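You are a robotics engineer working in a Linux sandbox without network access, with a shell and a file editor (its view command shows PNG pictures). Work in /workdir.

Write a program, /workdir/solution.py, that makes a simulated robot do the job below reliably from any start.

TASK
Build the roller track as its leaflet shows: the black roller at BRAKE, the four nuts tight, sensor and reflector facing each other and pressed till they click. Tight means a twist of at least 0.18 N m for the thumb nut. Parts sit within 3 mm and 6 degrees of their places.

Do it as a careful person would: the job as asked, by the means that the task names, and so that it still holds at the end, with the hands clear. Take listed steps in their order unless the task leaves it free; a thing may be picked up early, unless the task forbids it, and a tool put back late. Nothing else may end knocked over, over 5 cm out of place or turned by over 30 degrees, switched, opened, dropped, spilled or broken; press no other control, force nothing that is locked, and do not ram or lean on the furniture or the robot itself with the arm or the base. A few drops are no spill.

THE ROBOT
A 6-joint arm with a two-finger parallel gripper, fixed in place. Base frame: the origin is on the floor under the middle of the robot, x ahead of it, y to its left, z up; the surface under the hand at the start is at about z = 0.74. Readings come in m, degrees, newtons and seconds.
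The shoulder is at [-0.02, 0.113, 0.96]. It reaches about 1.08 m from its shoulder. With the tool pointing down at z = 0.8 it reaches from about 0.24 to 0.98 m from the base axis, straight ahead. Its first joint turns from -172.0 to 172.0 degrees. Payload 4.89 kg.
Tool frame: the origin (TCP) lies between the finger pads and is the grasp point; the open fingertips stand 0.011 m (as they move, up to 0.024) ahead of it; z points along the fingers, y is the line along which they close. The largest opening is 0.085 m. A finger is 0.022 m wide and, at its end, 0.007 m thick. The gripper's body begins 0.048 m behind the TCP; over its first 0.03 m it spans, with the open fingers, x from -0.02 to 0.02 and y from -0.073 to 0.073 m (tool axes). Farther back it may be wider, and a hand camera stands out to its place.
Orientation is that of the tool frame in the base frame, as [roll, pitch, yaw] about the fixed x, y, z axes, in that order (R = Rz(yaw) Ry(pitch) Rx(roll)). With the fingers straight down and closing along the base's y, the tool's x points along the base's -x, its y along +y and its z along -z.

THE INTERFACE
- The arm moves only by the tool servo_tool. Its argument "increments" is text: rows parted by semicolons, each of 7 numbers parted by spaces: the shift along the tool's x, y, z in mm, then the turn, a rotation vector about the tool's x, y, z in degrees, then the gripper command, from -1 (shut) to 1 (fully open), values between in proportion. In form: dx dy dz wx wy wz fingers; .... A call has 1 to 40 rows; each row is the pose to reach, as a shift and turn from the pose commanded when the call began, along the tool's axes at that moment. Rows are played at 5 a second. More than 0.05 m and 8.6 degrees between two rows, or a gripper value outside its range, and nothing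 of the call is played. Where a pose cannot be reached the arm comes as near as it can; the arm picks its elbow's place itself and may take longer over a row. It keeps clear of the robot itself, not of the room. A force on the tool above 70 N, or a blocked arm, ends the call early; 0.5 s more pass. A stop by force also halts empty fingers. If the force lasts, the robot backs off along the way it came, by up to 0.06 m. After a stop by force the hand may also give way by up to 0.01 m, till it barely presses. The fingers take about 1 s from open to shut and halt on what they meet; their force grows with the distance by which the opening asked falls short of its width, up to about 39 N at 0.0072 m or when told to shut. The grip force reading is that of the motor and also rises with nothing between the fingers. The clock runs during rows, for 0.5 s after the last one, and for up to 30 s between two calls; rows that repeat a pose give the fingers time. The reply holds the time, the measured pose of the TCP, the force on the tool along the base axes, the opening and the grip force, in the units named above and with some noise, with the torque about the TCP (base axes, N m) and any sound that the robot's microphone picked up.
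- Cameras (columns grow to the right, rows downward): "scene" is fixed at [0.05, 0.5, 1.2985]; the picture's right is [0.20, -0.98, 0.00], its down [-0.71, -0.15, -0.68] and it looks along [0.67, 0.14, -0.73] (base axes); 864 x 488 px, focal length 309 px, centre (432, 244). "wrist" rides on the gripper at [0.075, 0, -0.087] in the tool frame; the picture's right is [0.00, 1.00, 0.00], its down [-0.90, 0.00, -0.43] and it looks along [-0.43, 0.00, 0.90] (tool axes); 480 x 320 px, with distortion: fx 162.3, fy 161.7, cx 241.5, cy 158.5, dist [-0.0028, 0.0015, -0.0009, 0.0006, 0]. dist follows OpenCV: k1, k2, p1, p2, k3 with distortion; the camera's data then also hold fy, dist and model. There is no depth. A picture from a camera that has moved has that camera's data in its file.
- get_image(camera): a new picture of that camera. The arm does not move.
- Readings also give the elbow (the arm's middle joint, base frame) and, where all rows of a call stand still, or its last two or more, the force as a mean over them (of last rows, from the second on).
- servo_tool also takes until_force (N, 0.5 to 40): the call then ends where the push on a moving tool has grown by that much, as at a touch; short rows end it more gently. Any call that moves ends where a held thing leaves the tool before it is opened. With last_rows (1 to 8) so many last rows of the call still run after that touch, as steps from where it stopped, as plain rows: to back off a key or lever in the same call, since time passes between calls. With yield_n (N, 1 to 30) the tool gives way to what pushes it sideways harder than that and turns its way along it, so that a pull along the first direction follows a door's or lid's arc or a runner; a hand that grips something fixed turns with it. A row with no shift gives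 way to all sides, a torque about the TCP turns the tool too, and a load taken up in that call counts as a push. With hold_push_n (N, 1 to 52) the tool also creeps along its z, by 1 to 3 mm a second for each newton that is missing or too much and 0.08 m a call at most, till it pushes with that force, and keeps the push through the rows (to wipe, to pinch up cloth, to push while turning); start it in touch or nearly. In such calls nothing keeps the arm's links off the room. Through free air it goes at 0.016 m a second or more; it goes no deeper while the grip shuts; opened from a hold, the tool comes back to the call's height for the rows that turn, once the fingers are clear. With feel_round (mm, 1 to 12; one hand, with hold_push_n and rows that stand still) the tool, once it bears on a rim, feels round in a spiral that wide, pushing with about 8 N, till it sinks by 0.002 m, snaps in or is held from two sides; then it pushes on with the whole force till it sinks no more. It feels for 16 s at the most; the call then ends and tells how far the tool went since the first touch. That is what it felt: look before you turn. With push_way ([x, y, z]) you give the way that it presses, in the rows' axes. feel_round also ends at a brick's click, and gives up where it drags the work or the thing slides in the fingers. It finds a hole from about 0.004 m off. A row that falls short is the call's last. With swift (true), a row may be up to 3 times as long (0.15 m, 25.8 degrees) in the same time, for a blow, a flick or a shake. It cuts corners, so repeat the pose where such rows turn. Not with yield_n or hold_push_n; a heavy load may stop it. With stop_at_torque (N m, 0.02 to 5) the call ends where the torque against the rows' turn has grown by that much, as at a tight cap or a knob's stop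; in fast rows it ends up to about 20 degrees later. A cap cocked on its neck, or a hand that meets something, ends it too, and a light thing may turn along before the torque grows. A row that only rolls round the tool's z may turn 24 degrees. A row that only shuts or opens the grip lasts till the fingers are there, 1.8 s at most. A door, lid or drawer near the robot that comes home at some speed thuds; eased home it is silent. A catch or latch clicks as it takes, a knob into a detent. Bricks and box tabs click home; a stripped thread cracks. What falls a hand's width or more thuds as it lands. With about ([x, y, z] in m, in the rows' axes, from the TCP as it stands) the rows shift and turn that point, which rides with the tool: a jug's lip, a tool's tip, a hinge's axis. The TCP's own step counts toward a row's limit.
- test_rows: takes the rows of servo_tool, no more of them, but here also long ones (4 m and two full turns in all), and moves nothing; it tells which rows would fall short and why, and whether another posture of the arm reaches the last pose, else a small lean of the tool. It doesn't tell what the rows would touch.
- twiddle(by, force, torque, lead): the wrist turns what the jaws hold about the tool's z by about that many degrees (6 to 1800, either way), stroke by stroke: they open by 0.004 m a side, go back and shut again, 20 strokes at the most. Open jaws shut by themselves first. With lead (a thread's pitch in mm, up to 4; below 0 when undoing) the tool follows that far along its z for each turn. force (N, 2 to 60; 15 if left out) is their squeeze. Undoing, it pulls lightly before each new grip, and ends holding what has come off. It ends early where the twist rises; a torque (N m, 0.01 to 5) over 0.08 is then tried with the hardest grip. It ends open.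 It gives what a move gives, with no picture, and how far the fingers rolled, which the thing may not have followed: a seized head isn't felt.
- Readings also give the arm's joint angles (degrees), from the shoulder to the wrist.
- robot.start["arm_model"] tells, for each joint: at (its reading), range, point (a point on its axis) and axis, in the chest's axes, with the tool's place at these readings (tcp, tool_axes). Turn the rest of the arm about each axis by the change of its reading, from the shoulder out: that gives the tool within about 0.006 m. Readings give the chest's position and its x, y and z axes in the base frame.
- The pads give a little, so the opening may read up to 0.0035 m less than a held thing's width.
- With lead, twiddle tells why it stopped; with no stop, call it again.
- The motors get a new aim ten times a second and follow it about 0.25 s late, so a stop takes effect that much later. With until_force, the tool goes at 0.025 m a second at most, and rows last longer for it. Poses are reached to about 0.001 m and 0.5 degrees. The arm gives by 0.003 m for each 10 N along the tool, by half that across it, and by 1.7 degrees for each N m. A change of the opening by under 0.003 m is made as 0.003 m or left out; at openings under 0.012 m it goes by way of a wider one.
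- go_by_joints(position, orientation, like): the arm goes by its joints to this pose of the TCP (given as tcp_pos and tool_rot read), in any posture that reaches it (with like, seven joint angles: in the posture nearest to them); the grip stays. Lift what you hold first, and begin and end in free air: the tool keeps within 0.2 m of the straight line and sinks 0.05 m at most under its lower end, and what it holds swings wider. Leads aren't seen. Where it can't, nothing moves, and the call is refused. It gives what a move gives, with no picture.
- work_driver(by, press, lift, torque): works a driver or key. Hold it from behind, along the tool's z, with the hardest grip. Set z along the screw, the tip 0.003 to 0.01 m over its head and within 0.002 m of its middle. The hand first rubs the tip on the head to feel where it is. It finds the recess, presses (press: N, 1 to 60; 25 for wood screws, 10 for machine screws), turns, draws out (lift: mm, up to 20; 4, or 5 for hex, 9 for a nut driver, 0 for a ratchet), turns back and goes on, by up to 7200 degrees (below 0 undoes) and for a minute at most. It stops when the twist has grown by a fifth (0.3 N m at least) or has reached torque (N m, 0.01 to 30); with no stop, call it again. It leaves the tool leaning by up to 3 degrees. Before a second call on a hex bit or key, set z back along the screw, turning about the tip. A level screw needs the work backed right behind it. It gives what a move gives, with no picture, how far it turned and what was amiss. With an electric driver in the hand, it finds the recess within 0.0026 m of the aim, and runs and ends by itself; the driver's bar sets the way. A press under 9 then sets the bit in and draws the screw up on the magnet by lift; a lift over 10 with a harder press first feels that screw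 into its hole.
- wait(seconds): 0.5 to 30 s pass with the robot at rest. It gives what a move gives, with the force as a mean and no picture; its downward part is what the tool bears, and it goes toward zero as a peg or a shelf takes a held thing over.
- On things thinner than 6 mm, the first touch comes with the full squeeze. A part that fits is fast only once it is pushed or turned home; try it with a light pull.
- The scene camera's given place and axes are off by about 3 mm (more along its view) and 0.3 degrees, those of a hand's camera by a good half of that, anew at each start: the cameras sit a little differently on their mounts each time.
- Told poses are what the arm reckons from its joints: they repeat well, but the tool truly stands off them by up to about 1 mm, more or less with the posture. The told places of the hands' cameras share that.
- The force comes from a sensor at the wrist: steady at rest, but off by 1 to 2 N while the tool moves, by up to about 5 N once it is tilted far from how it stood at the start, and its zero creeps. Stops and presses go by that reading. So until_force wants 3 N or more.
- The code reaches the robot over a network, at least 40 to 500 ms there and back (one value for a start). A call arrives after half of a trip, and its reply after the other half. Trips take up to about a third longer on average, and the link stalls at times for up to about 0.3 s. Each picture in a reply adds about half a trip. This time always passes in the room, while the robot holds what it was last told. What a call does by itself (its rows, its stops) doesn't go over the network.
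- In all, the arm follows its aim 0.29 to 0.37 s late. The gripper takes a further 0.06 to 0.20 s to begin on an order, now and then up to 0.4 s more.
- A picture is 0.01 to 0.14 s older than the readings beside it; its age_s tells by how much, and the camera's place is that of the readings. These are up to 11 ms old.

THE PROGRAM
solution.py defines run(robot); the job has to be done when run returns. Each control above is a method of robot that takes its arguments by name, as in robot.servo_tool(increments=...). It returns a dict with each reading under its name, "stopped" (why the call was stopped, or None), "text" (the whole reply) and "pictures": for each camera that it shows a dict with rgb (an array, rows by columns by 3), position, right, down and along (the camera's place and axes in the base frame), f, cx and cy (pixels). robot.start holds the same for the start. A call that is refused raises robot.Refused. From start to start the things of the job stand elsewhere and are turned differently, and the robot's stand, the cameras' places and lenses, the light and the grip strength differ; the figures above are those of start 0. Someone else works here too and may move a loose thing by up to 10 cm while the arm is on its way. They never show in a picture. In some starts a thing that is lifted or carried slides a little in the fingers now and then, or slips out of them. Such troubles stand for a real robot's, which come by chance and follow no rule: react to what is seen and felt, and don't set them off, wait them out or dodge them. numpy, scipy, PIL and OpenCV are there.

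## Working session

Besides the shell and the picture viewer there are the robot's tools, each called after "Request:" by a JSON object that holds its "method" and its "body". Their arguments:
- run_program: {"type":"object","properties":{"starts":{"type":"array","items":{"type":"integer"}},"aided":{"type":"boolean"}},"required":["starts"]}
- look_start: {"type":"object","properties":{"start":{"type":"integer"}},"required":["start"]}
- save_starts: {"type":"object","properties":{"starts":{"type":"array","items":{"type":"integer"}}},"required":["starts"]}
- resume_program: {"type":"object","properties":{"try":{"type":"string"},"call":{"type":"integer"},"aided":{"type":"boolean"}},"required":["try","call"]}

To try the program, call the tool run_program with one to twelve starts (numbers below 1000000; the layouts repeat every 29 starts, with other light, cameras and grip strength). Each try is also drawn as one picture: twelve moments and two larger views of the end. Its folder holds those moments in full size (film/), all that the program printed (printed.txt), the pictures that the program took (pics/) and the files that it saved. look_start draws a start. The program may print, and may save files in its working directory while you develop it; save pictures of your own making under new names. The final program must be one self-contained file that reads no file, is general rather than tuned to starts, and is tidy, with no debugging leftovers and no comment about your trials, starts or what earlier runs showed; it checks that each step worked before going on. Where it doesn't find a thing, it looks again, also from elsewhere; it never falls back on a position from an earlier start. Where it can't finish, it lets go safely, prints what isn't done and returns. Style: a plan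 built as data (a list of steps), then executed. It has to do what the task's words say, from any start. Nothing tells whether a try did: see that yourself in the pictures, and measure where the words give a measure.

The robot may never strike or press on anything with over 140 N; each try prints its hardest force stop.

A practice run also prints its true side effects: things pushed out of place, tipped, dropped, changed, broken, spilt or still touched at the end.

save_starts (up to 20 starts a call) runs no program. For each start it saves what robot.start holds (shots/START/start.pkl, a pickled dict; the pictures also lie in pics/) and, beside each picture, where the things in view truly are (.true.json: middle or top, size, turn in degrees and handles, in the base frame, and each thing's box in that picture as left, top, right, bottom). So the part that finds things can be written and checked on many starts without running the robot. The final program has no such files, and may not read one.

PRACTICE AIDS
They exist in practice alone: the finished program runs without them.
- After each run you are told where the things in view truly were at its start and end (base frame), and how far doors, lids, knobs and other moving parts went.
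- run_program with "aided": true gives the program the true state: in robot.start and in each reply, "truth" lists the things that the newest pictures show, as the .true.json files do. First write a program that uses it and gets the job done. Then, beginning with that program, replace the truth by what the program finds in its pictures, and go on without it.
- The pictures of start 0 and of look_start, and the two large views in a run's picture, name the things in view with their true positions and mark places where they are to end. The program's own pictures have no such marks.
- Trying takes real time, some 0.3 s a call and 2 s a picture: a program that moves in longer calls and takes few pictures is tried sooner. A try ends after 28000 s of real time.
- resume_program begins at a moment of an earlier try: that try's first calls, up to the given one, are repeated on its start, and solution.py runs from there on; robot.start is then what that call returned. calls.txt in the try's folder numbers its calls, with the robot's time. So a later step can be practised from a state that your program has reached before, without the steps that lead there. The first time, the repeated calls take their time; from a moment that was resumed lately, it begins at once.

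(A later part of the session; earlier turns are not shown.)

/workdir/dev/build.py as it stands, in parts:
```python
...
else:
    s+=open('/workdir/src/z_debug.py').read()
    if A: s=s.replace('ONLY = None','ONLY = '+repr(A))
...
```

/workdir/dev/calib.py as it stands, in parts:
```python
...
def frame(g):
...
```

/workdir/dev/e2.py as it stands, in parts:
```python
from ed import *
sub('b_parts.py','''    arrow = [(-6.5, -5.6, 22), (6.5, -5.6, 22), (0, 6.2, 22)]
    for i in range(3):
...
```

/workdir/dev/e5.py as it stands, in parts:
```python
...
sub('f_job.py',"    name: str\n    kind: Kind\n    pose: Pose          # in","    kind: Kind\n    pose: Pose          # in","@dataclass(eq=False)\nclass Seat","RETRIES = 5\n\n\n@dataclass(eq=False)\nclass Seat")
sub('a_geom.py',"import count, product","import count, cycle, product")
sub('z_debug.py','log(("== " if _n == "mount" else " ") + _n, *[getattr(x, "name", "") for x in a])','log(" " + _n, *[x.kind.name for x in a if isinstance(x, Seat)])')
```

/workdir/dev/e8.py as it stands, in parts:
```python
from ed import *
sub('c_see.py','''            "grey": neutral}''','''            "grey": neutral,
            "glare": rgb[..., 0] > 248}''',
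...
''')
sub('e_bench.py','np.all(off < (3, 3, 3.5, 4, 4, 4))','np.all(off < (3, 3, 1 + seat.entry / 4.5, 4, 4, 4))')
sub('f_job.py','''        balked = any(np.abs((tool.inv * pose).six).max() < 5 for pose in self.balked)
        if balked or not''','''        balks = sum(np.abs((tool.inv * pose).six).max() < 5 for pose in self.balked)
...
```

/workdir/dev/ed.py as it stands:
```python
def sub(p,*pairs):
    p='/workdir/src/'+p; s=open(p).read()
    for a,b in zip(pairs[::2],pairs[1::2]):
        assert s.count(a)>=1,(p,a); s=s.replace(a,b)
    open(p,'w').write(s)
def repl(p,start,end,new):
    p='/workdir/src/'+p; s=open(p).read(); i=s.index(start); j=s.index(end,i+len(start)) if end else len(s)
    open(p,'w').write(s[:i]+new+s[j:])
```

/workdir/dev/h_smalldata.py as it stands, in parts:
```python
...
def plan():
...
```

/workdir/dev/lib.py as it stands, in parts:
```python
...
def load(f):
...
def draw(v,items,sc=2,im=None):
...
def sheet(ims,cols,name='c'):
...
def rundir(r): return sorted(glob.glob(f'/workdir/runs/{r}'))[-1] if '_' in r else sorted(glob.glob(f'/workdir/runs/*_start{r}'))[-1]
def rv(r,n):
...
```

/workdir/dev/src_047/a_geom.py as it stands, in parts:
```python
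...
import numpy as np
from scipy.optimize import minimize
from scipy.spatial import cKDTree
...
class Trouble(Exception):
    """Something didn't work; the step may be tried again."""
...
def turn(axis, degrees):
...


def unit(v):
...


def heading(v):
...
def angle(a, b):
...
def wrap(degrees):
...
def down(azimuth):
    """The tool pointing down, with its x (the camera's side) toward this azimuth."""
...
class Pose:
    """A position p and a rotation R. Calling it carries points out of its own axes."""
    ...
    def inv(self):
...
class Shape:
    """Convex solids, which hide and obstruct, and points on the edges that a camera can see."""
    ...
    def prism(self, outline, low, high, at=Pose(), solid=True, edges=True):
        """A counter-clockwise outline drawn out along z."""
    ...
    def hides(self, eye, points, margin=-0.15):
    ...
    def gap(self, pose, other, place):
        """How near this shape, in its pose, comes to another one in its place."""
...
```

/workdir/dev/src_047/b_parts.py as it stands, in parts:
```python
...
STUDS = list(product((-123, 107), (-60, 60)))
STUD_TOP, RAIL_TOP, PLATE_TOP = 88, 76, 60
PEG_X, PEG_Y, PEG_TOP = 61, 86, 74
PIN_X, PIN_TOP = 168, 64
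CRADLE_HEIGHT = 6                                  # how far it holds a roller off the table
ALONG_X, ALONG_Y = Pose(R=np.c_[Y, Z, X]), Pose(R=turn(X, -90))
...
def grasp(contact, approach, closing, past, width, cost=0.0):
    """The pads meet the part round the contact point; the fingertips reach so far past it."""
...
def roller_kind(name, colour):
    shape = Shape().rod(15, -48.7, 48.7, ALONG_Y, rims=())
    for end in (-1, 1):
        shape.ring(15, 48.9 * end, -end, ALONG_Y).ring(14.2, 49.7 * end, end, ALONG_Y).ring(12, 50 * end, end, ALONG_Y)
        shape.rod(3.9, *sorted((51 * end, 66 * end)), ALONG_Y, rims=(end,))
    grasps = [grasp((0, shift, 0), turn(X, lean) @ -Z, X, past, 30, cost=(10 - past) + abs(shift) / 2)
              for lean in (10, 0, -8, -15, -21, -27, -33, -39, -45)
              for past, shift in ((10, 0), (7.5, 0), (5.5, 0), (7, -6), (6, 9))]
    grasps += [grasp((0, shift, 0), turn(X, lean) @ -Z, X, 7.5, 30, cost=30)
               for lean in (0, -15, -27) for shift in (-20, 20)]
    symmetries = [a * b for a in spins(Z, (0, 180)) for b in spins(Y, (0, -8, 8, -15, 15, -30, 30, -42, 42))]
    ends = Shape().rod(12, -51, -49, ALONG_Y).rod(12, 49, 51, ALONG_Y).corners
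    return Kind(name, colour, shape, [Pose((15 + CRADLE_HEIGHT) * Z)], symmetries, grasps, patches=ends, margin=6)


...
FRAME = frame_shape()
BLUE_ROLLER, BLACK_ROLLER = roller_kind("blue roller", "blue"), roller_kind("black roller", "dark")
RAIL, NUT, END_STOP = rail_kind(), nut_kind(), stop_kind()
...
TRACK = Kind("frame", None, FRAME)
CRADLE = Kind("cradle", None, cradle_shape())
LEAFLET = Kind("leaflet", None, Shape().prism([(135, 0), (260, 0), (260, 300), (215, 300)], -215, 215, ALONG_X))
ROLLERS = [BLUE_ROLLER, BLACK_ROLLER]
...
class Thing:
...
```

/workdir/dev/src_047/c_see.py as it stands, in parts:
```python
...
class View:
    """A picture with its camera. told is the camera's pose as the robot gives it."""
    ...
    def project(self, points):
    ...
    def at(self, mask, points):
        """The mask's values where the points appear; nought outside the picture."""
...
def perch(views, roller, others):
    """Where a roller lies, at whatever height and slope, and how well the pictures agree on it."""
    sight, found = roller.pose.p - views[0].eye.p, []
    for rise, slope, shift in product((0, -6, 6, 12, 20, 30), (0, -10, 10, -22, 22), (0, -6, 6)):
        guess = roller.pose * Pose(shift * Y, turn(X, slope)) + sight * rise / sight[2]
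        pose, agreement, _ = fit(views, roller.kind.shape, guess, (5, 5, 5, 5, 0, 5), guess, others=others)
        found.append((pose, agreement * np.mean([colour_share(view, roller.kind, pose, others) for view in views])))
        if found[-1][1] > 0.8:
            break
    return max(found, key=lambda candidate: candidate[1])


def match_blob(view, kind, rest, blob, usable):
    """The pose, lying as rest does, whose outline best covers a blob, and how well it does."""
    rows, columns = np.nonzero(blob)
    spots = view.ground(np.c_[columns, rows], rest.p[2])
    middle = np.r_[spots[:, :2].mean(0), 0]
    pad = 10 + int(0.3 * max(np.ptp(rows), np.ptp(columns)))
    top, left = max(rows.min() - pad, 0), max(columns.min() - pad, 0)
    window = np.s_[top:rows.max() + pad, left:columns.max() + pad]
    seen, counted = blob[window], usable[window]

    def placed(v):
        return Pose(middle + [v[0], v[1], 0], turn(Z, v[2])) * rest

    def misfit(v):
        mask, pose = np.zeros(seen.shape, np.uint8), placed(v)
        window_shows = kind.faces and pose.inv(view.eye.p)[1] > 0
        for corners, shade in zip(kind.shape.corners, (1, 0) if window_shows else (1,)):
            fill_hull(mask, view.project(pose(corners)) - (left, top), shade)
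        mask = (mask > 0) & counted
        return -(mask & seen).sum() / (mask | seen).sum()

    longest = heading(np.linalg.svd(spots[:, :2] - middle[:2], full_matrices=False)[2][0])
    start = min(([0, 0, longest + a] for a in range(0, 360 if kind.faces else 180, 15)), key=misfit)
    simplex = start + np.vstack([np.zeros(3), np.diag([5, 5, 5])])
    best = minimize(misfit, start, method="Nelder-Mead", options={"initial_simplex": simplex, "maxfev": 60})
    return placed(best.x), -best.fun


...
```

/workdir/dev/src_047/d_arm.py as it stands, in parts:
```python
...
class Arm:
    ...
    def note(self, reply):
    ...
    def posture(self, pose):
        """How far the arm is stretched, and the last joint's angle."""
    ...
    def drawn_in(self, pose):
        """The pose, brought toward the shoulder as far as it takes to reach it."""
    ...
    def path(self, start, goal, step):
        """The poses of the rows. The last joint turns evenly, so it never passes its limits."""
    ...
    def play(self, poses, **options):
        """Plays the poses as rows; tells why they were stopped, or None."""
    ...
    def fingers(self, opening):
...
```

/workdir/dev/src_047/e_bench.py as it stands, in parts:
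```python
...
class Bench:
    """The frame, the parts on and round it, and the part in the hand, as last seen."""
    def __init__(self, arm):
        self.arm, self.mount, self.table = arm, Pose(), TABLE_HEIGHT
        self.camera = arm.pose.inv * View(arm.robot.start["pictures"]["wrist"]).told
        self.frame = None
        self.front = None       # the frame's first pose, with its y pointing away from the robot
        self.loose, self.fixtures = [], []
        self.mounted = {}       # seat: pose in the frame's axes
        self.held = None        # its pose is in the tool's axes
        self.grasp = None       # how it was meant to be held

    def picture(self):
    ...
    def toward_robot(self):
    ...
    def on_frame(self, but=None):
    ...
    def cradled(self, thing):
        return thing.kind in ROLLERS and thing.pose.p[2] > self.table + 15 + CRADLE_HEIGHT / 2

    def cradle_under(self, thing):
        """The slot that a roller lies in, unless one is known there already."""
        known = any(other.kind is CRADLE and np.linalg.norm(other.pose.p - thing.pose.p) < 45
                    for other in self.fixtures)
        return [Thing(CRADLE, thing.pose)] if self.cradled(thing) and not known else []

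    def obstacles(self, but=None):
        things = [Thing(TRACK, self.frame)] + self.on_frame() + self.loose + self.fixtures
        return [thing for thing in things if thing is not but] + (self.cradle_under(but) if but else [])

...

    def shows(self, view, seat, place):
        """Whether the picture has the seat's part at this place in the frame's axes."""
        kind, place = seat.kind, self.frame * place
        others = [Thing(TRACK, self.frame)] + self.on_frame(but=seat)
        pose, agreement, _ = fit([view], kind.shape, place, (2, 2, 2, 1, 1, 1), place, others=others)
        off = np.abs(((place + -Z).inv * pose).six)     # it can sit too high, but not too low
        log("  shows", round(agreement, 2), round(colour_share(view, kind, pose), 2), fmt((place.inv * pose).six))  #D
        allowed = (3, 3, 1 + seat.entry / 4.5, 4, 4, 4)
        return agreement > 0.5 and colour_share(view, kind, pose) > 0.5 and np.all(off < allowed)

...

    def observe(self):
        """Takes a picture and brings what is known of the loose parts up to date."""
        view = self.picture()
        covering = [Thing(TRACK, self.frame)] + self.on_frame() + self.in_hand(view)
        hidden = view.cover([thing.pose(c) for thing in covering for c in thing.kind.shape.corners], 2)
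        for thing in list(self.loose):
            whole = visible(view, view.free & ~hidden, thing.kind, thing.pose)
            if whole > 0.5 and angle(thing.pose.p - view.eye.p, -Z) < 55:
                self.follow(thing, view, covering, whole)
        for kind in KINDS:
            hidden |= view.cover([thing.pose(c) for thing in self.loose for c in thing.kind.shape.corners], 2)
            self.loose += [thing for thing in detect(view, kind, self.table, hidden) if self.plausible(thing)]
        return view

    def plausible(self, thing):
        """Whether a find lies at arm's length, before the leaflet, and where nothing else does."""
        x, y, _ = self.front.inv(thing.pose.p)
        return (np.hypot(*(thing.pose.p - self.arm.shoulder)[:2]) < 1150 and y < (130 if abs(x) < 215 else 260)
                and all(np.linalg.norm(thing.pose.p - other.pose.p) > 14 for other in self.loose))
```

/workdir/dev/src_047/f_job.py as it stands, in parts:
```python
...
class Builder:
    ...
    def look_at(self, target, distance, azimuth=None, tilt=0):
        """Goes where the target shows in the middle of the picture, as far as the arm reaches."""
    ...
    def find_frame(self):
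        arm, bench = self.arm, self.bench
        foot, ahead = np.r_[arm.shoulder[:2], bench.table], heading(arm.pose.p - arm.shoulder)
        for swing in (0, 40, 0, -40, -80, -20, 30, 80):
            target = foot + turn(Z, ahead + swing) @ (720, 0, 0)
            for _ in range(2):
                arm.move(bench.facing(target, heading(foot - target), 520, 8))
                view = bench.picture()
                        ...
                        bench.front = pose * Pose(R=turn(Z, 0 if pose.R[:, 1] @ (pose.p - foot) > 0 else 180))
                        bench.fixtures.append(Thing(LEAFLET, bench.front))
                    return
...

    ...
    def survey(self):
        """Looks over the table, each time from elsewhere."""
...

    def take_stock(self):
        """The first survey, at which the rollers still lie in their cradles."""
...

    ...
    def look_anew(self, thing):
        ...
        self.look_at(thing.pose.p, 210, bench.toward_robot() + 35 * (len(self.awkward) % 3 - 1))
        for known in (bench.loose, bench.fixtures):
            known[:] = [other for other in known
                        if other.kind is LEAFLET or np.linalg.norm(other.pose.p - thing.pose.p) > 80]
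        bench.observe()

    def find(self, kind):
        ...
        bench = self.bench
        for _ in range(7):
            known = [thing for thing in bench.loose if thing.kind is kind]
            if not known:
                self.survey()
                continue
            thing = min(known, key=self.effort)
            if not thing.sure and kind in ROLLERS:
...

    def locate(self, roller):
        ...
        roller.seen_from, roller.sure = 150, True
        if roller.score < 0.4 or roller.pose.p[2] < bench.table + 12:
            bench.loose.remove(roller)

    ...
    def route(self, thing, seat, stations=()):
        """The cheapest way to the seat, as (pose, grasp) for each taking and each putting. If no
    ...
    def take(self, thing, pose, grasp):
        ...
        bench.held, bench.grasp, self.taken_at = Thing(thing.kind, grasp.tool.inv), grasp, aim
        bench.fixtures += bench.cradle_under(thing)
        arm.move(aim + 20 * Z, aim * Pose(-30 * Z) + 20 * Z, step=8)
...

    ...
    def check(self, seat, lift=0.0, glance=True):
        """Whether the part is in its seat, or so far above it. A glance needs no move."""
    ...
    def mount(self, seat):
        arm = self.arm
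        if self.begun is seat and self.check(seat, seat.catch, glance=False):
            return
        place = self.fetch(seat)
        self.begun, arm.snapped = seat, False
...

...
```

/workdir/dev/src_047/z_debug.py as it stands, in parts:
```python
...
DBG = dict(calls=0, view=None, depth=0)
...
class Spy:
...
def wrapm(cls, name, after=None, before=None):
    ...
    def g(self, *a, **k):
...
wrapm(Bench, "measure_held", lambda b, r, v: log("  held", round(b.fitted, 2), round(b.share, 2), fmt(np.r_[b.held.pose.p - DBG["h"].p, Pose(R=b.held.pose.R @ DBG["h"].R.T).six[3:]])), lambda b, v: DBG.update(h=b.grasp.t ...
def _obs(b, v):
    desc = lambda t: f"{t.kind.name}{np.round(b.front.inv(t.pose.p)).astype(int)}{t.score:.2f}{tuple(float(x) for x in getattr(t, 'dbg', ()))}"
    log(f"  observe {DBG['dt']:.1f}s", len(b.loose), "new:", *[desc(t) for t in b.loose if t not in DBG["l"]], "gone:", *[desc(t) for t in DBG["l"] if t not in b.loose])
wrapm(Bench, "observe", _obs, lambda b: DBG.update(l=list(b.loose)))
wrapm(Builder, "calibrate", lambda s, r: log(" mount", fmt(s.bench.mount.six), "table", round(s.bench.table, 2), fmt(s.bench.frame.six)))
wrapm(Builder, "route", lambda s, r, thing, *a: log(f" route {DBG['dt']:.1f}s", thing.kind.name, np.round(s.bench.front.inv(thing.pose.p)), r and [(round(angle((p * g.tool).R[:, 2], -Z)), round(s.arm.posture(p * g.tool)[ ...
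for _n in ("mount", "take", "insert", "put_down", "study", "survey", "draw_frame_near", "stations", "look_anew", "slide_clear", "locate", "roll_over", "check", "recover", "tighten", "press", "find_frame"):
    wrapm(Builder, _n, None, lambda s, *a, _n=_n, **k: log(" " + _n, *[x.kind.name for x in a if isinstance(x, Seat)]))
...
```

```bash
cd /workdir/dev; cat > e1.py <<'E'
from ed import *
sub('a_geom.py','from scipy.optimize import minimize','from scipy.ndimage import distance_transform_edt, label\nfrom scipy.optimize import minimize')
sub('b_parts.py','Shape().prism([(135, 0), (260, 0), (260, 300), (215, 300)], -215, 215, ALONG_X))','Shape().prism([(0, 0), (125, 0), (125, 300), (80, 300)], -215, 215, ALONG_X))',
 'CRADLE_HEIGHT = 6 ','LEAFLET_Y = 135                                    # the leaflet\'s foot is no nearer than this\nCRADLE_HEIGHT = 6 ',
 '''               for lean in (0, -15, -27) for shift in (-20, 20)]
''','''               for lean in (0, -15, -27) for shift in (-20, 20)]
    grasps += [grasp((0, 0, 0), turn(X, lean) @ -Z, X, 3, 30, cost=40) for lean in (0, -8)]
''')
sub('c_see.py','''def match_blob(''','''def roller_guesses(views, kind, frame, known):
    """Where else a roller may lie in, on or against the frame: where a ball of its colour fits all pictures."""
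    cell = 4
    grid = frame(np.mgrid[-260:261:cell, -160:161:cell, 0:101:cell].transpose(1, 2, 3, 0))
    masks = [cv2.morphologyEx(np.uint8(view.colours[kind.colour]), cv2.MORPH_CLOSE, np.ones((5, 5))) for view in views]
    solid = sum(view.at(mask, grid) for view, mask in zip(views, masks)) > 1
    points, votes = grid[solid], 0
    for view, mask in zip(views, masks):
        shown = view.at(view.free, points)
        for thing in [Thing(TRACK, frame)] + known:
            shown[shown] = ~thing.kind.shape.hides(thing.pose.inv(view.eye.p), thing.pose.inv(points[shown]), 1)
        votes = votes + shown * np.where(view.at(mask, points), 1, -len(views))
    solid[solid] = votes > 1
    core = distance_transform_edt(solid, cell) > 7
    for roller in known:
        core &= np.linalg.norm(roller.pose.inv(grid) / (1, 2.5, 1), 4, axis=-1) > 24
    labels, clusters = label(core, np.ones((3, 3, 3)))
    for points in (grid[labels == i + 1] for i in range(clusters)):
        axis = np.linalg.svd(points - points.mean(0), full_matrices=False)[2][0]
        if len(points) > 100 and 60 < np.ptp(points @ axis) < 150 and abs(axis[2]) < 0.7:
            across = unit(np.cross(axis, Z))
            yield Pose(points.mean(0), np.c_[across, axis, np.cross(across, axis)])


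def match_blob(''',
 'product((0, -6, 6, 12, 20, 30), (0, -10','product((0, -6, 6, 12, -14, 20, 30), (0, -10')
sub('e_bench.py','self.loose, self.fixtures = [], []','self.leaflet, self.loose, self.cradles = None, [], []',
 '''        return thing.kind in ROLLERS and thing.pose.p[2] > self.table + 15 + CRADLE_HEIGHT / 2
''','''        x, y, z = np.abs(self.frame.inv(thing.pose.p))
        return thing.kind in ROLLERS and z > 15 + CRADLE_HEIGHT / 2 and (x > 205 or y > 100)
''',
 '''        known = any(other.kind is CRADLE and np.linalg.norm(other.pose.p - thing.pose.p) < 45
                    for other in self.fixtures)
''','''        known = any(np.linalg.norm(cradle.pose.p - thing.pose.p) < 45 for cradle in self.cradles)
''',
 '[Thing(TRACK, self.frame)] + self.on_frame() + self.loose + self.fixtures','[Thing(TRACK, self.frame), self.leaflet] + self.on_frame() + self.loose + self.cradles',
 '''    def shows(self''','''    def measure_leaflet(self, views):
        """Puts the leaflet's foot where the bare table ends behind the frame, if that shows clearly."""
        band = np.array([(x, y, 0) for x, y in product(range(-120, 121, 5), (2, 5, 8))])

        def contrast(pose):
            shown = [view.at(view.free, pose(band)) & view.at(view.free, pose(-band)[::-1]) for view in views]
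            ends = [view.at(view.colours["table"], pose(-band)[::-1]) & ~view.at(view.colours["table"], pose(band))
                    for view in views]
            return np.sum(np.logical_and(shown, ends)) / max(np.sum(shown), 100)

        feet = [self.front * Pose((0, LEAFLET_Y + y, 0), turn(Z, yaw)) for y in range(0, 80, 2) for yaw in range(-9, 10)]
        foot = max(feet, key=contrast)
        log("  leaflet", round(contrast(foot), 2), fmt((self.front.inv * foot).six))  #D
        if contrast(foot) > 0.7:
            self.leaflet.pose = foot

    def shows(self''',
 '''        x, y, _ = self.front.inv(thing.pose.p)
        return (np.hypot(*(thing.pose.p - self.arm.shoulder)[:2]) < 1150 and y < (130 if abs(x) < 215 else 260)
                and all(np.linalg.norm(thing.pose.p - other.pose.p) > 14 for other in self.loose))
''','''        x, y, _ = self.leaflet.pose.inv(thing.pose.p)
        return (np.hypot(*(thing.pose.p - self.arm.shoulder)[:2]) < 1150 and y < (-5 if abs(x) < 215 else 125)
                and all(other is thing or np.linalg.norm(thing.pose.p - other.pose.p) > 14 for other in self.loose))
''',
 '''    def observe(self):
        """Takes a picture and brings what is known of the loose parts up to date."""
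        view = self.picture()
''','''    def observe(self, view=None):
        """Brings what is known of the loose parts up to date, by a new picture if none is given."""
        view = view or self.picture()
''')
sub('f_job.py','bench.fixtures.append(Thing(LEAFLET, bench.front))','bench.leaflet = Thing(LEAFLET, bench.front * Pose(LEAFLET_Y * Y))',
 '''        for known in (bench.loose, bench.fixtures):
            known[:] = [other for other in known
                        if other.kind is LEAFLET or np.linalg.norm(other.pose.p - thing.pose.p) > 80]
''','''        for known in (bench.loose, bench.cradles):
            known[:] = [other for other in known if np.linalg.norm(other.pose.p - thing.pose.p) > 80]
''','bench.fixtures += bench.cradle_under','bench.cradles += bench.cradle_under',
 '''    def take_stock(self):''','''    def search_frame(self, kind):
        """Looks into, round and behind the frame for a part that has gone astray."""
        bench, views = self.bench, []
        self.arm.opening = 85
        for x, y, swing in ((-110, -20, -45), (-110, 100, -80), (0, 0, 0), (110, 100, 80), (110, -20, 45)):
            self.look_at(bench.front((x, y, 30)), 250, bench.toward_robot() + swing)
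            views.append(bench.picture())
        bench.measure_leaflet(views)
        if kind in ROLLERS:
            known = [thing for thing in bench.on_frame() + bench.loose if thing.kind in ROLLERS]
            for guess in roller_guesses(views, kind, bench.frame, known):
                pose, score = perch(views, Thing(kind, guess), known + [Thing(TRACK, bench.frame)])
                log("  guess", fmt(bench.frame.inv(guess.p)), fmt(bench.frame.inv(pose.p)), round(score, 2))  #D
                if score > 0.4:
                    bench.loose.append(Thing(kind, pose, score))
        for view in views:
            bench.observe(view)

    def take_stock(self):''',
 '''        for _ in range(7):
            known = [thing for thing in bench.loose if thing.kind is kind]
            if not known:
                self.survey()
                continue
''','''        for attempt in range(8):
            known = [thing for thing in bench.loose if thing.kind is kind]
            if not known:
                self.search_frame(kind) if attempt == 1 else self.survey()
                continue
''',
 'if roller.score < 0.4 or roller.pose.p[2] < bench.table + 12:','if roller.score < 0.4 or roller.pose.p[2] < bench.table + 12 or not bench.plausible(roller):',
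 '''        if self.begun is seat and self.check(seat, seat.catch, glance=False):
            return
''','''        if self.begun is seat:
            if self.check(seat, seat.catch, glance=False):
                return
            if seat.kind in ROLLERS:        # one that fell into the frame has to come out before it is built over
                self.search_frame(seat.kind)
''')
sub('z_debug.py','"stations", "look_anew",','"stations", "search_frame", "look_anew",','def _obs(b, v):','def _obs(b, v, *a):','lambda b: DBG.update(l=list(b.loose))','lambda b, *a: DBG.update(l=list(b.loose))')
E
python3 e1.py; grep -n "fixtures" ../src/*.py *.py | grep -v final_047 | cut -c1-120
cat > t54.py <<'E'
from lib import *
import re,ast,types
def log(*a): print(*a)
def fmt(v): return np.round(v,1)
# leaflet foot on the pictures of run 049
for f in sorted(glob.glob('/workdir/runs/049_*/log.txt')):
    r=f.split('/')[-2]
    l=[l for l in open(f) if l.startswith('DROP')][0]
    ns=ast.literal_eval(re.search(r'\] (\[\d+,.*?\])',l).group(1))
    vs=[rv(r,n) for n in ns]; F=vs[-1].things[0].pose
    b=Bench.__new__(Bench); b.front=F*Pose(R=turn(Z,0 if F.R[:,1]@F.p>0 else 180)); b.leaflet=Thing(LEAFLET,b.front)
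    t=time.time(); b.measure_leaflet(vs); print(r,round(time.time()-t,1))
E
python3 t54.py
```

```text
e1.py:35:sub('e_bench.py','self.loose, self.fixtures = [], []','self.leaflet, self.loose, self.cradles = None, [], []',
e1.py:41:                    for other in self.fixtures)
e1.py:44: '[Thing(TRACK, self.frame)] + self.on_frame() + self.loose + self.fixtures','[Thing(TRACK, self.frame), self.l
e1.py:76:sub('f_job.py','bench.fixtures.append(Thing(LEAFLET, bench.front))','bench.leaflet = Thing(LEAFLET, bench.front
e1.py:77: '''        for known in (bench.loose, bench.fixtures):
e1.py:82:''','bench.fixtures += bench.cradle_under','bench.cradles += bench.cradle_under',
e4.py:28:        things = [Thing(TRACK, self.frame)] + self.on_frame() + self.loose + self.fixtures
e4.py:31:        return [other for other in self.fixtures
e4.py:36:        things = [Thing(TRACK, self.frame)] + self.on_frame() + self.loose + self.fixtures
e5.py:62:                    bench.fixtures.append(Thing(LEAFLET, bench.front))
e5.py:68:                        bench.fixtures.append(Thing(LEAFLET, bench.front))
t41.py:14:    b.fixtures.append(Thing(LEAFLET,b.front))
t42.py:12:b.fixtures.append(Thing(LEAFLET,b.front)); b.frame=b.frame+42*unit((arm.shoulder-b.frame.p)*(1,1,0))Traceback (most recent call last):
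  File "/workdir/dev/t54.py", line 12, in <module>
    t=time.time(); b.measure_leaflet(vs); print(r,round(time.time()-t,1))
                   ~~~~~~~~~~~~~~~~~^^^^
  File "<string>", line 989, in measure_leaflet
NameError: name 'log' is not defined
```

```bash
cd /workdir/dev; cat >> lib.py <<'E'
def log(*a): print(*a)
def fmt(v): return np.round(v,1)
E
python3 - <<'E'
from ed import *
repl('e_bench.py','    def measure_leaflet','    def shows(self','''    def measure_leaflet(self, views):
        """Puts the leaflet's foot where the bare table ends behind the frame, if that shows clearly."""
        pairs = np.array([[(x, -y, 0), (x, y, 0)] for x, y in product(range(-120, 121, 5), (2, 5, 8))])

        def contrast(foot):
            bare = np.vstack([view.at(view.colours["table"], foot(pairs))[view.at(view.free, foot(pairs)).all(1)]
                              for view in views])
            return np.sum(bare[:, 0] & ~bare[:, 1]) / max(len(bare), 100)

        shifts = product(range(LEAFLET_Y, LEAFLET_Y + 80, 2), range(-9, 10))
        foot = max((self.front * Pose(y * Y, turn(Z, yaw)) for y, yaw in shifts), key=contrast)
        log("  leaflet", round(contrast(foot), 2), fmt((self.front.inv * foot).six))  #D
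        if contrast(foot) > 0.7:
            self.leaflet.pose = foot

''')
E
sed -i '/^def log/d;/^def fmt/d' t54.py; python3 t54.py
```

```text
  leaflet 0.88 [  0. 167.   0.   0.   0.  -5.]
049_start0 0.6
  leaflet 0.93 [ -0. 199.   0.   0.   0.   3.]
049_start1 0.6
  leaflet 0.92 [  0. 157.   0.   0.   0.   1.]
049_start10 0.6
  leaflet 0.97 [  0. 203.   0.   0.   0.  -3.]
049_start12 0.6
  leaflet 0.9 [ -0. 179.   0.   0.   0.  -3.]
049_start4 0.6
  leaflet 0.89 [ -0. 187.   0.   0.   0.  -6.]
049_start6 0.6
  leaflet 0.92 [  0. 181.   0.   0.   0.   1.]
049_start7 0.6
  leaflet 0.9 [ -0. 183.   0.   0.   0.  -3.]
049_start8 0.6
```

```bash
cd /workdir/dev; rm -f c.png; cat > t55.py <<'E'
from lib import *
ims=[]
for s,n,y,a in ((0,209,167,-5),(6,204,187,-6),(12,203,203,-3)):
    v=rv(f'049_start{s}',n); F=v.things[0].pose
    L=F*Pose(y*Y,turn(Z,a))
    r=rundir(f'049_start{s}')
    sc=View(load(r+'/pics/000_scene.png'))
    im=draw(sc,[(LEAFLET.shape,L),(FRAME,F)],3)
    c=((sc.project(L((0,40,120)))+.5)*3).astype(int); ims.append(im[max(c[1]-230,0):c[1]+230,c[0]-260:c[0]+260])
sheet(ims,3)
E
python3 t55.py
```

```text
(no output)
```

View /workdir/dev/c.png

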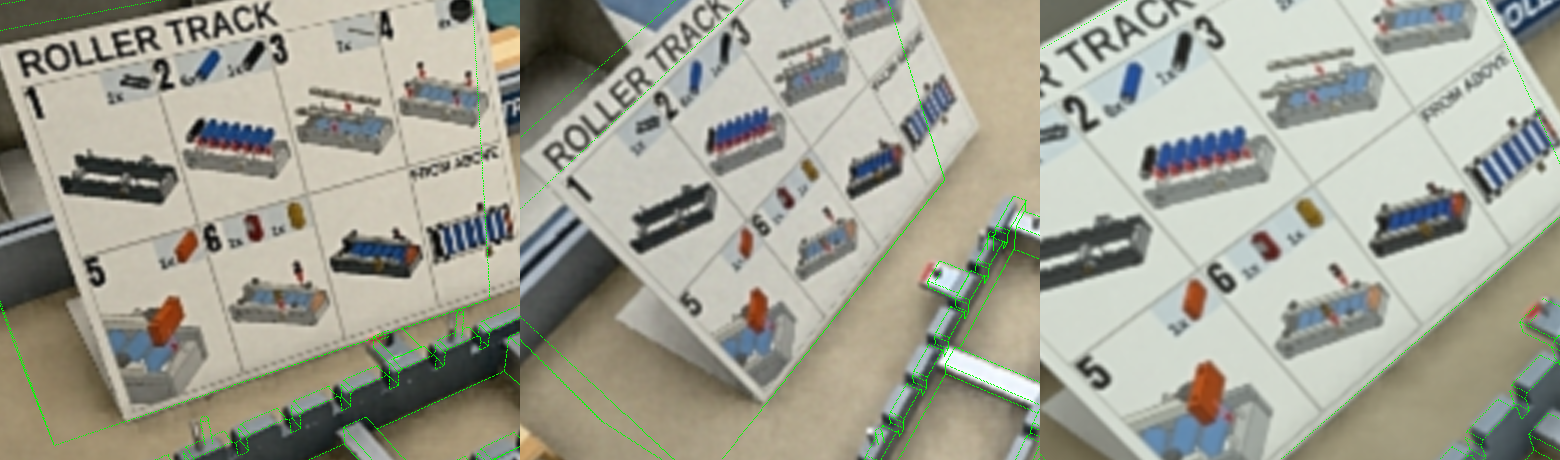

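```bash
cd /workdir/dev; cat > t56.py <<'E'
from lib import *
import types
from multiprocessing import Pool
def setup(s,nm):
    T=json.load(open(glob.glob(f'/workdir/shots/{s}/pics/*scene.true.json')[0])); T=T if isinstance(T,list) else T.get('things',T)
    B=Builder(types.SimpleNamespace(start=pickle.load(open(f'/workdir/shots/{s}/start.pkl','rb')))); b,arm=B.bench,B.arm
    t=[t for t in T if 'frame' in t['name']][0]
    b.frame=Pose([*(1000*np.array(t['centre'][:2])),740],turn(Z,t['yaw'])); b.front=b.frame*Pose(R=turn(Z,0 if b.frame.R[:,1]@b.frame.p>0 else 180))
    b.leaflet=Thing(LEAFLET,b.front*Pose(150*Y))
    farthest = [(x, y, STUD_TOP + 45) for x, y in STUDS] + [(PEG_X, y, PEG_TOP + 60) for y in (-PEG_Y, PEG_Y)]
    ex=max(arm.posture(Pose(p, down(0)))[0] for p in b.frame(farthest)) - arm.STRETCH
    if ex>-6: b.frame=b.frame+(min(ex+14,47)-4)*unit((arm.shoulder-b.frame.p)*(1,1,0))
    seats=[x[2] for x in plan() if len(x)>2 and x[1] is Builder.mount]
    for x in seats[:nm]: b.mounted[x]=x.pose
    spot=b.front((0,-220,0))
    st=lambda kind:[Pose(spot, turn(Z, yaw)) * rest for rest in kind.rests for yaw in range(0, 360, 30)]
    return B,b,seats[nm],st
def desc(B,ch): return str([(round(angle((p*g.tool).R[:,2],-Z)),g.cost) for p,g in ch]) if ch else 'NONE'
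def roller(a):
    s,nm,p,yaw,slope=a; B,b,seat,st=setup(s,nm)
    t=Thing(BLUE_ROLLER,b.frame*Pose(p,turn(Z,yaw)@turn(X,slope))); b.loose=[t]
    return f'{a} gap {FRAME.gap(b.frame,t.kind.shape,t.pose):.1f} '+desc(B,B.route(t,seat) or B.route(t,seat,st(seat.kind)))
def nut(a):
    s,p,r=a; B,b,seat,st=setup(s,10)
    t=Thing(NUT,b.front*Pose(p)*NUT.rests[r]); b.loose=[t]
    return f'{a} '+desc(B,B.route(t,seat) or B.route(t,seat,st(seat.kind)))
if __name__=='__main__':
  with Pool(2) as P:
    if 'r' in sys.argv[1]:
      for o in P.map(roller,[(s,)+c for s in (0,4) for c in [(1,(-85,-2,15),45,0),(2,(63,-4,21),58,7),(2,(58,5,15),-44,0),(2,(85,0,15),90,0),(2,(85,20,15),80,0),(2,(85,0,15),65,0),(5,(-31,0,66),0,0),(3,(-119,-39,76),43,0),(3,(122,0,62),-6,4),(3,(130,2,46.7),0,0),(3,(205,0,15),0,0),(3,(215,0,15),0,0),(3,(0,100,15),90,0),(3,(-30,-85,15),90,0)]]): print(o)
    if 'n' in sys.argv[1]:
      for o in P.map(nut,[(s,(x,y,0),r) for s in (0,4) for x,y,r in [(-149,136,0),(-60,136,0),(0,120,0),(-100,110,0),(-100,95,0),(120,100,1),(-60,-85,0),(-60,-95,0),(-60,-95,1),(197,19,1)]]): print(o)
E
python3 t56.py rn
```

```text
(0, 1, (-85, -2, 15), 45, 0) gap 1.6 [(11, 2.5), (17, 2.5)]
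(0, 2, (63, -4, 21), 58, 7) gap 0.8 [(3, 4.5), (18, 4.5)]
(0, 2, (58, 5, 15), -44, 0) gap -2.2 [(8, 0.0), (31, 0.0)]
(0, 2, (85, 0, 15), 90, 0) gap 6.1 [(0, 4.5), (15, 4.5)]
(0, 2, (85, 20, 15), 80, 0) gap 6.4 [(15, 4.5), (15, 4.5)]
(0, 2, (85, 0, 15), 65, 0) gap 10.6 [(0, 40), (8, 40)]
(0, 5, (-31, 0, 66), 0, 0) gap 2.1 [(0, 40), (8, 40)]
(0, 3, (-119, -39, 76), 43, 0) gap 1.3 [(0, 6.0), (15, 6.0)]
(0, 3, (122, 0, 62), -6, 4) gap -2.0 [(4, 0.0), (15, 0.0)]
(0, 3, (130, 2, 46.7), 0, 0) gap -0.2 [(15, 2.5), (15, 2.5)]
(0, 3, (205, 0, 15), 0, 0) gap 10.0 NONE
(0, 3, (215, 0, 15), 0, 0) gap 19.7 [(8, 0.0), (15, 0.0)]
(0, 3, (0, 100, 15), 90, 0) gap 17.9 NONE
(0, 3, (-30, -85, 15), 90, 0) gap 3.0 NONE
(4, 1, (-85, -2, 15), 45, 0) gap 1.6 [(11, 2.5), (17, 2.5)]
(4, 2, (63, -4, 21), 58, 7) gap 0.8 [(3, 4.5), (18, 4.5)]
(4, 2, (58, 5, 15), -44, 0) gap -2.2 [(8, 0.0), (31, 0.0)]
(4, 2, (85, 0, 15), 90, 0) gap 6.1 [(0, 4.5), (15, 4.5)]
(4, 2, (85, 20, 15), 80, 0) gap 6.4 [(15, 4.5), (15, 4.5)]
(4, 2, (85, 0, 15), 65, 0) gap 10.6 [(0, 40), (8, 40)]
(4, 5, (-31, 0, 66), 0, 0) gap 2.1 [(0, 40), (8, 40)]
(4, 3, (-119, -39, 76), 43, 0) gap 1.3 [(0, 6.0), (15, 6.0)]
(4, 3, (122, 0, 62), -6, 4) gap -2.0 [(4, 0.0), (15, 0.0)]
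(4, 3, (130, 2, 46.7), 0, 0) gap -0.2 [(15, 2.5), (15, 2.5)]
(4, 3, (205, 0, 15), 0, 0) gap 10.0 NONE
(4, 3, (215, 0, 15), 0, 0) gap 19.7 [(8, 0.0), (15, 0.0)]
(4, 3, (0, 100, 15), 90, 0) gap 17.9 NONE
(4, 3, (-30, -85, 15), 90, 0) gap 3.0 NONE
(0, (-149, 136, 0), 0) [(10, 0.0), (10, 0.0), (0, 0.0), (0, 0.0)]
(0, (-60, 136, 0), 0) [(0, 0.0), (0, 0.0)]
(0, (0, 120, 0), 0) [(0, 0.0), (0, 0.0)]
(0, (-100, 110, 0), 0) [(0, 0.0), (0, 0.0)]
(0, (-100, 95, 0), 0) [(0, 0.0), (0, 0.0)]
(0, (120, 100, 0), 1) NONE
(0, (-60, -85, 0), 0) [(10, 0.0), (10, 0.0), (0, 0.0), (0, 0.0)]
(0, (-60, -95, 0), 0) [(0, 0.0), (0, 0.0)]
(0, (-60, -95, 0), 1) [(55, 0.0), (35, 0.0), (45, 0.0), (45, 0.0), (0, 0.0), (0, 0.0)]
(0, (197, 19, 0), 1) [(55, 0.0), (35, 0.0), (45, 0.0), (45, 0.0), (0, 0.0), (0, 0.0)]
(4, (-149, 136, 0), 0) NONE
(4, (-60, 136, 0), 0) [(10, 0.0), (10, 0.0), (0, 0.0), (0, 0.0)]
(4, (0, 120, 0), 0) [(10, 0.0), (10, 0.0), (0, 0.0), (0, 0.0)]
(4, (-100, 110, 0), 0) [(10, 0.0), (10, 0.0), (0, 0.0), (0, 0.0)]
(4, (-100, 95, 0), 0) [(10, 0.0), (10, 0.0), (0, 0.0), (0, 0.0)]
(4, (120, 100, 0), 1) NONE
(4, (-60, -85, 0), 0) NONE
(4, (-60, -95, 0), 0) NONE
(4, (-60, -95, 0), 1) NONE
(4, (197, 19, 0), 1) NONE
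```

```bash
cd /workdir/dev; cat > h_fall.py <<'E'
# practice only: each part is let fall once on its way to the seat
import random
random.seed(time.time())
OVER = {}
RETRIES = 3
_insert = Builder.insert
def insert(self, seat, place):
    arm, bench = self.arm, self.bench
    if seat in DBG.setdefault("fell", []) or seat.kind not in OVER: return _insert(self, seat, place)
    DBG["fell"].append(seat)
    goal = bench.frame * place * bench.held.pose.inv
    up = [p + max(bench.table + 118 + 45.7 - p.p[2], 0) * Z for p in (arm.pose, goal)]
    a = arm.path(arm.pose, arm.drawn_in(up[0]), 35); poses = (a + arm.path(a[-1], arm.drawn_in(up[1]), 35))
    over = [i for i, p in enumerate(poses) if abs(bench.frame.inv(p.p)[0]) < OVER[seat.kind][0] and abs(bench.frame.inv(p.p)[1]) < OVER[seat.kind][1] and i >= len(a) - 1]
    n = random.choice(over or [len(poses) - 1]); spot = bench.frame.inv(poses[n].p); poses = (poses + poses[-1:] * 3)[:n + 3]
    if len(poses) > 40: arm.play(poses[:20]); poses = poses[20:]; n -= 20
    rows = [[*(arm.pose.inv * p).six, (0 if i < n - 2 else bench.grasp.width + 14) / 42.5 - 1] for i, p in enumerate(poses)]
    arm.note(arm.robot.servo_tool(increments="; ".join(" ".join(f"{v:.3f}" for v in r) for r in rows)))
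    arm.opening = bench.grasp.width + 14; arm.play([arm.pose] * 4); arm.fingers(0)
    log("DROP", seat.kind.name, len(bench.mounted), np.round(spot), DBG["calls"]); DBG["key"] = seat.kind.name.split()[-1]
    raise Trouble("let fall")
Builder.insert = insert
def strays(bench, key):
    out = []
    for x in DBG["truth"] or []:
        if x["name"].endswith(key):
            p = bench.frame.inv(1000 * np.array(x["centre"]))
            if abs(p[2] - 21) < 1.6 and abs(p[0]) > 200 and key == "roller": continue
            if any(np.linalg.norm(p - q.p) < 4 for q in bench.mounted.values()): continue
            out.append((np.round(p).astype(int).tolist(), round(wrap(x["yaw"] - heading(bench.frame.R[:, 0]))), x["tilt"]))
    return out
def _after(s, r):
    if DBG.get("key"): log("TRUE", strays(s.bench, DBG["key"]))
wrapm(Builder, "recover", _after)
def run(robot):
    builder = Builder(robot)
    def works(name, *actions):
        try:
            for action, *arguments in actions: action(builder, *arguments)
        except (Trouble, robot.Refused) as trouble:
            return False
        return True
    for name, *action in plan():
        if "tighten" in name or "click" in name: continue
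        log("==", name); c = DBG["calls"]
        if not (works(name, action) or any(works(name, [Builder.recover], action) for _ in range(RETRIES))):
            works("let go", [Builder.back_off]); log("FAIL", name); print("FAIL", name)
            if "roller" in name or len(action) < 2: return
        else: log("OK", name, DBG["calls"] - c)
E
echo 'OVER.update({k: (190, 100) for k in ROLLERS})' > h_fr.py; python3 build.py roller @fall @fr
```

```text
1728 lines
```

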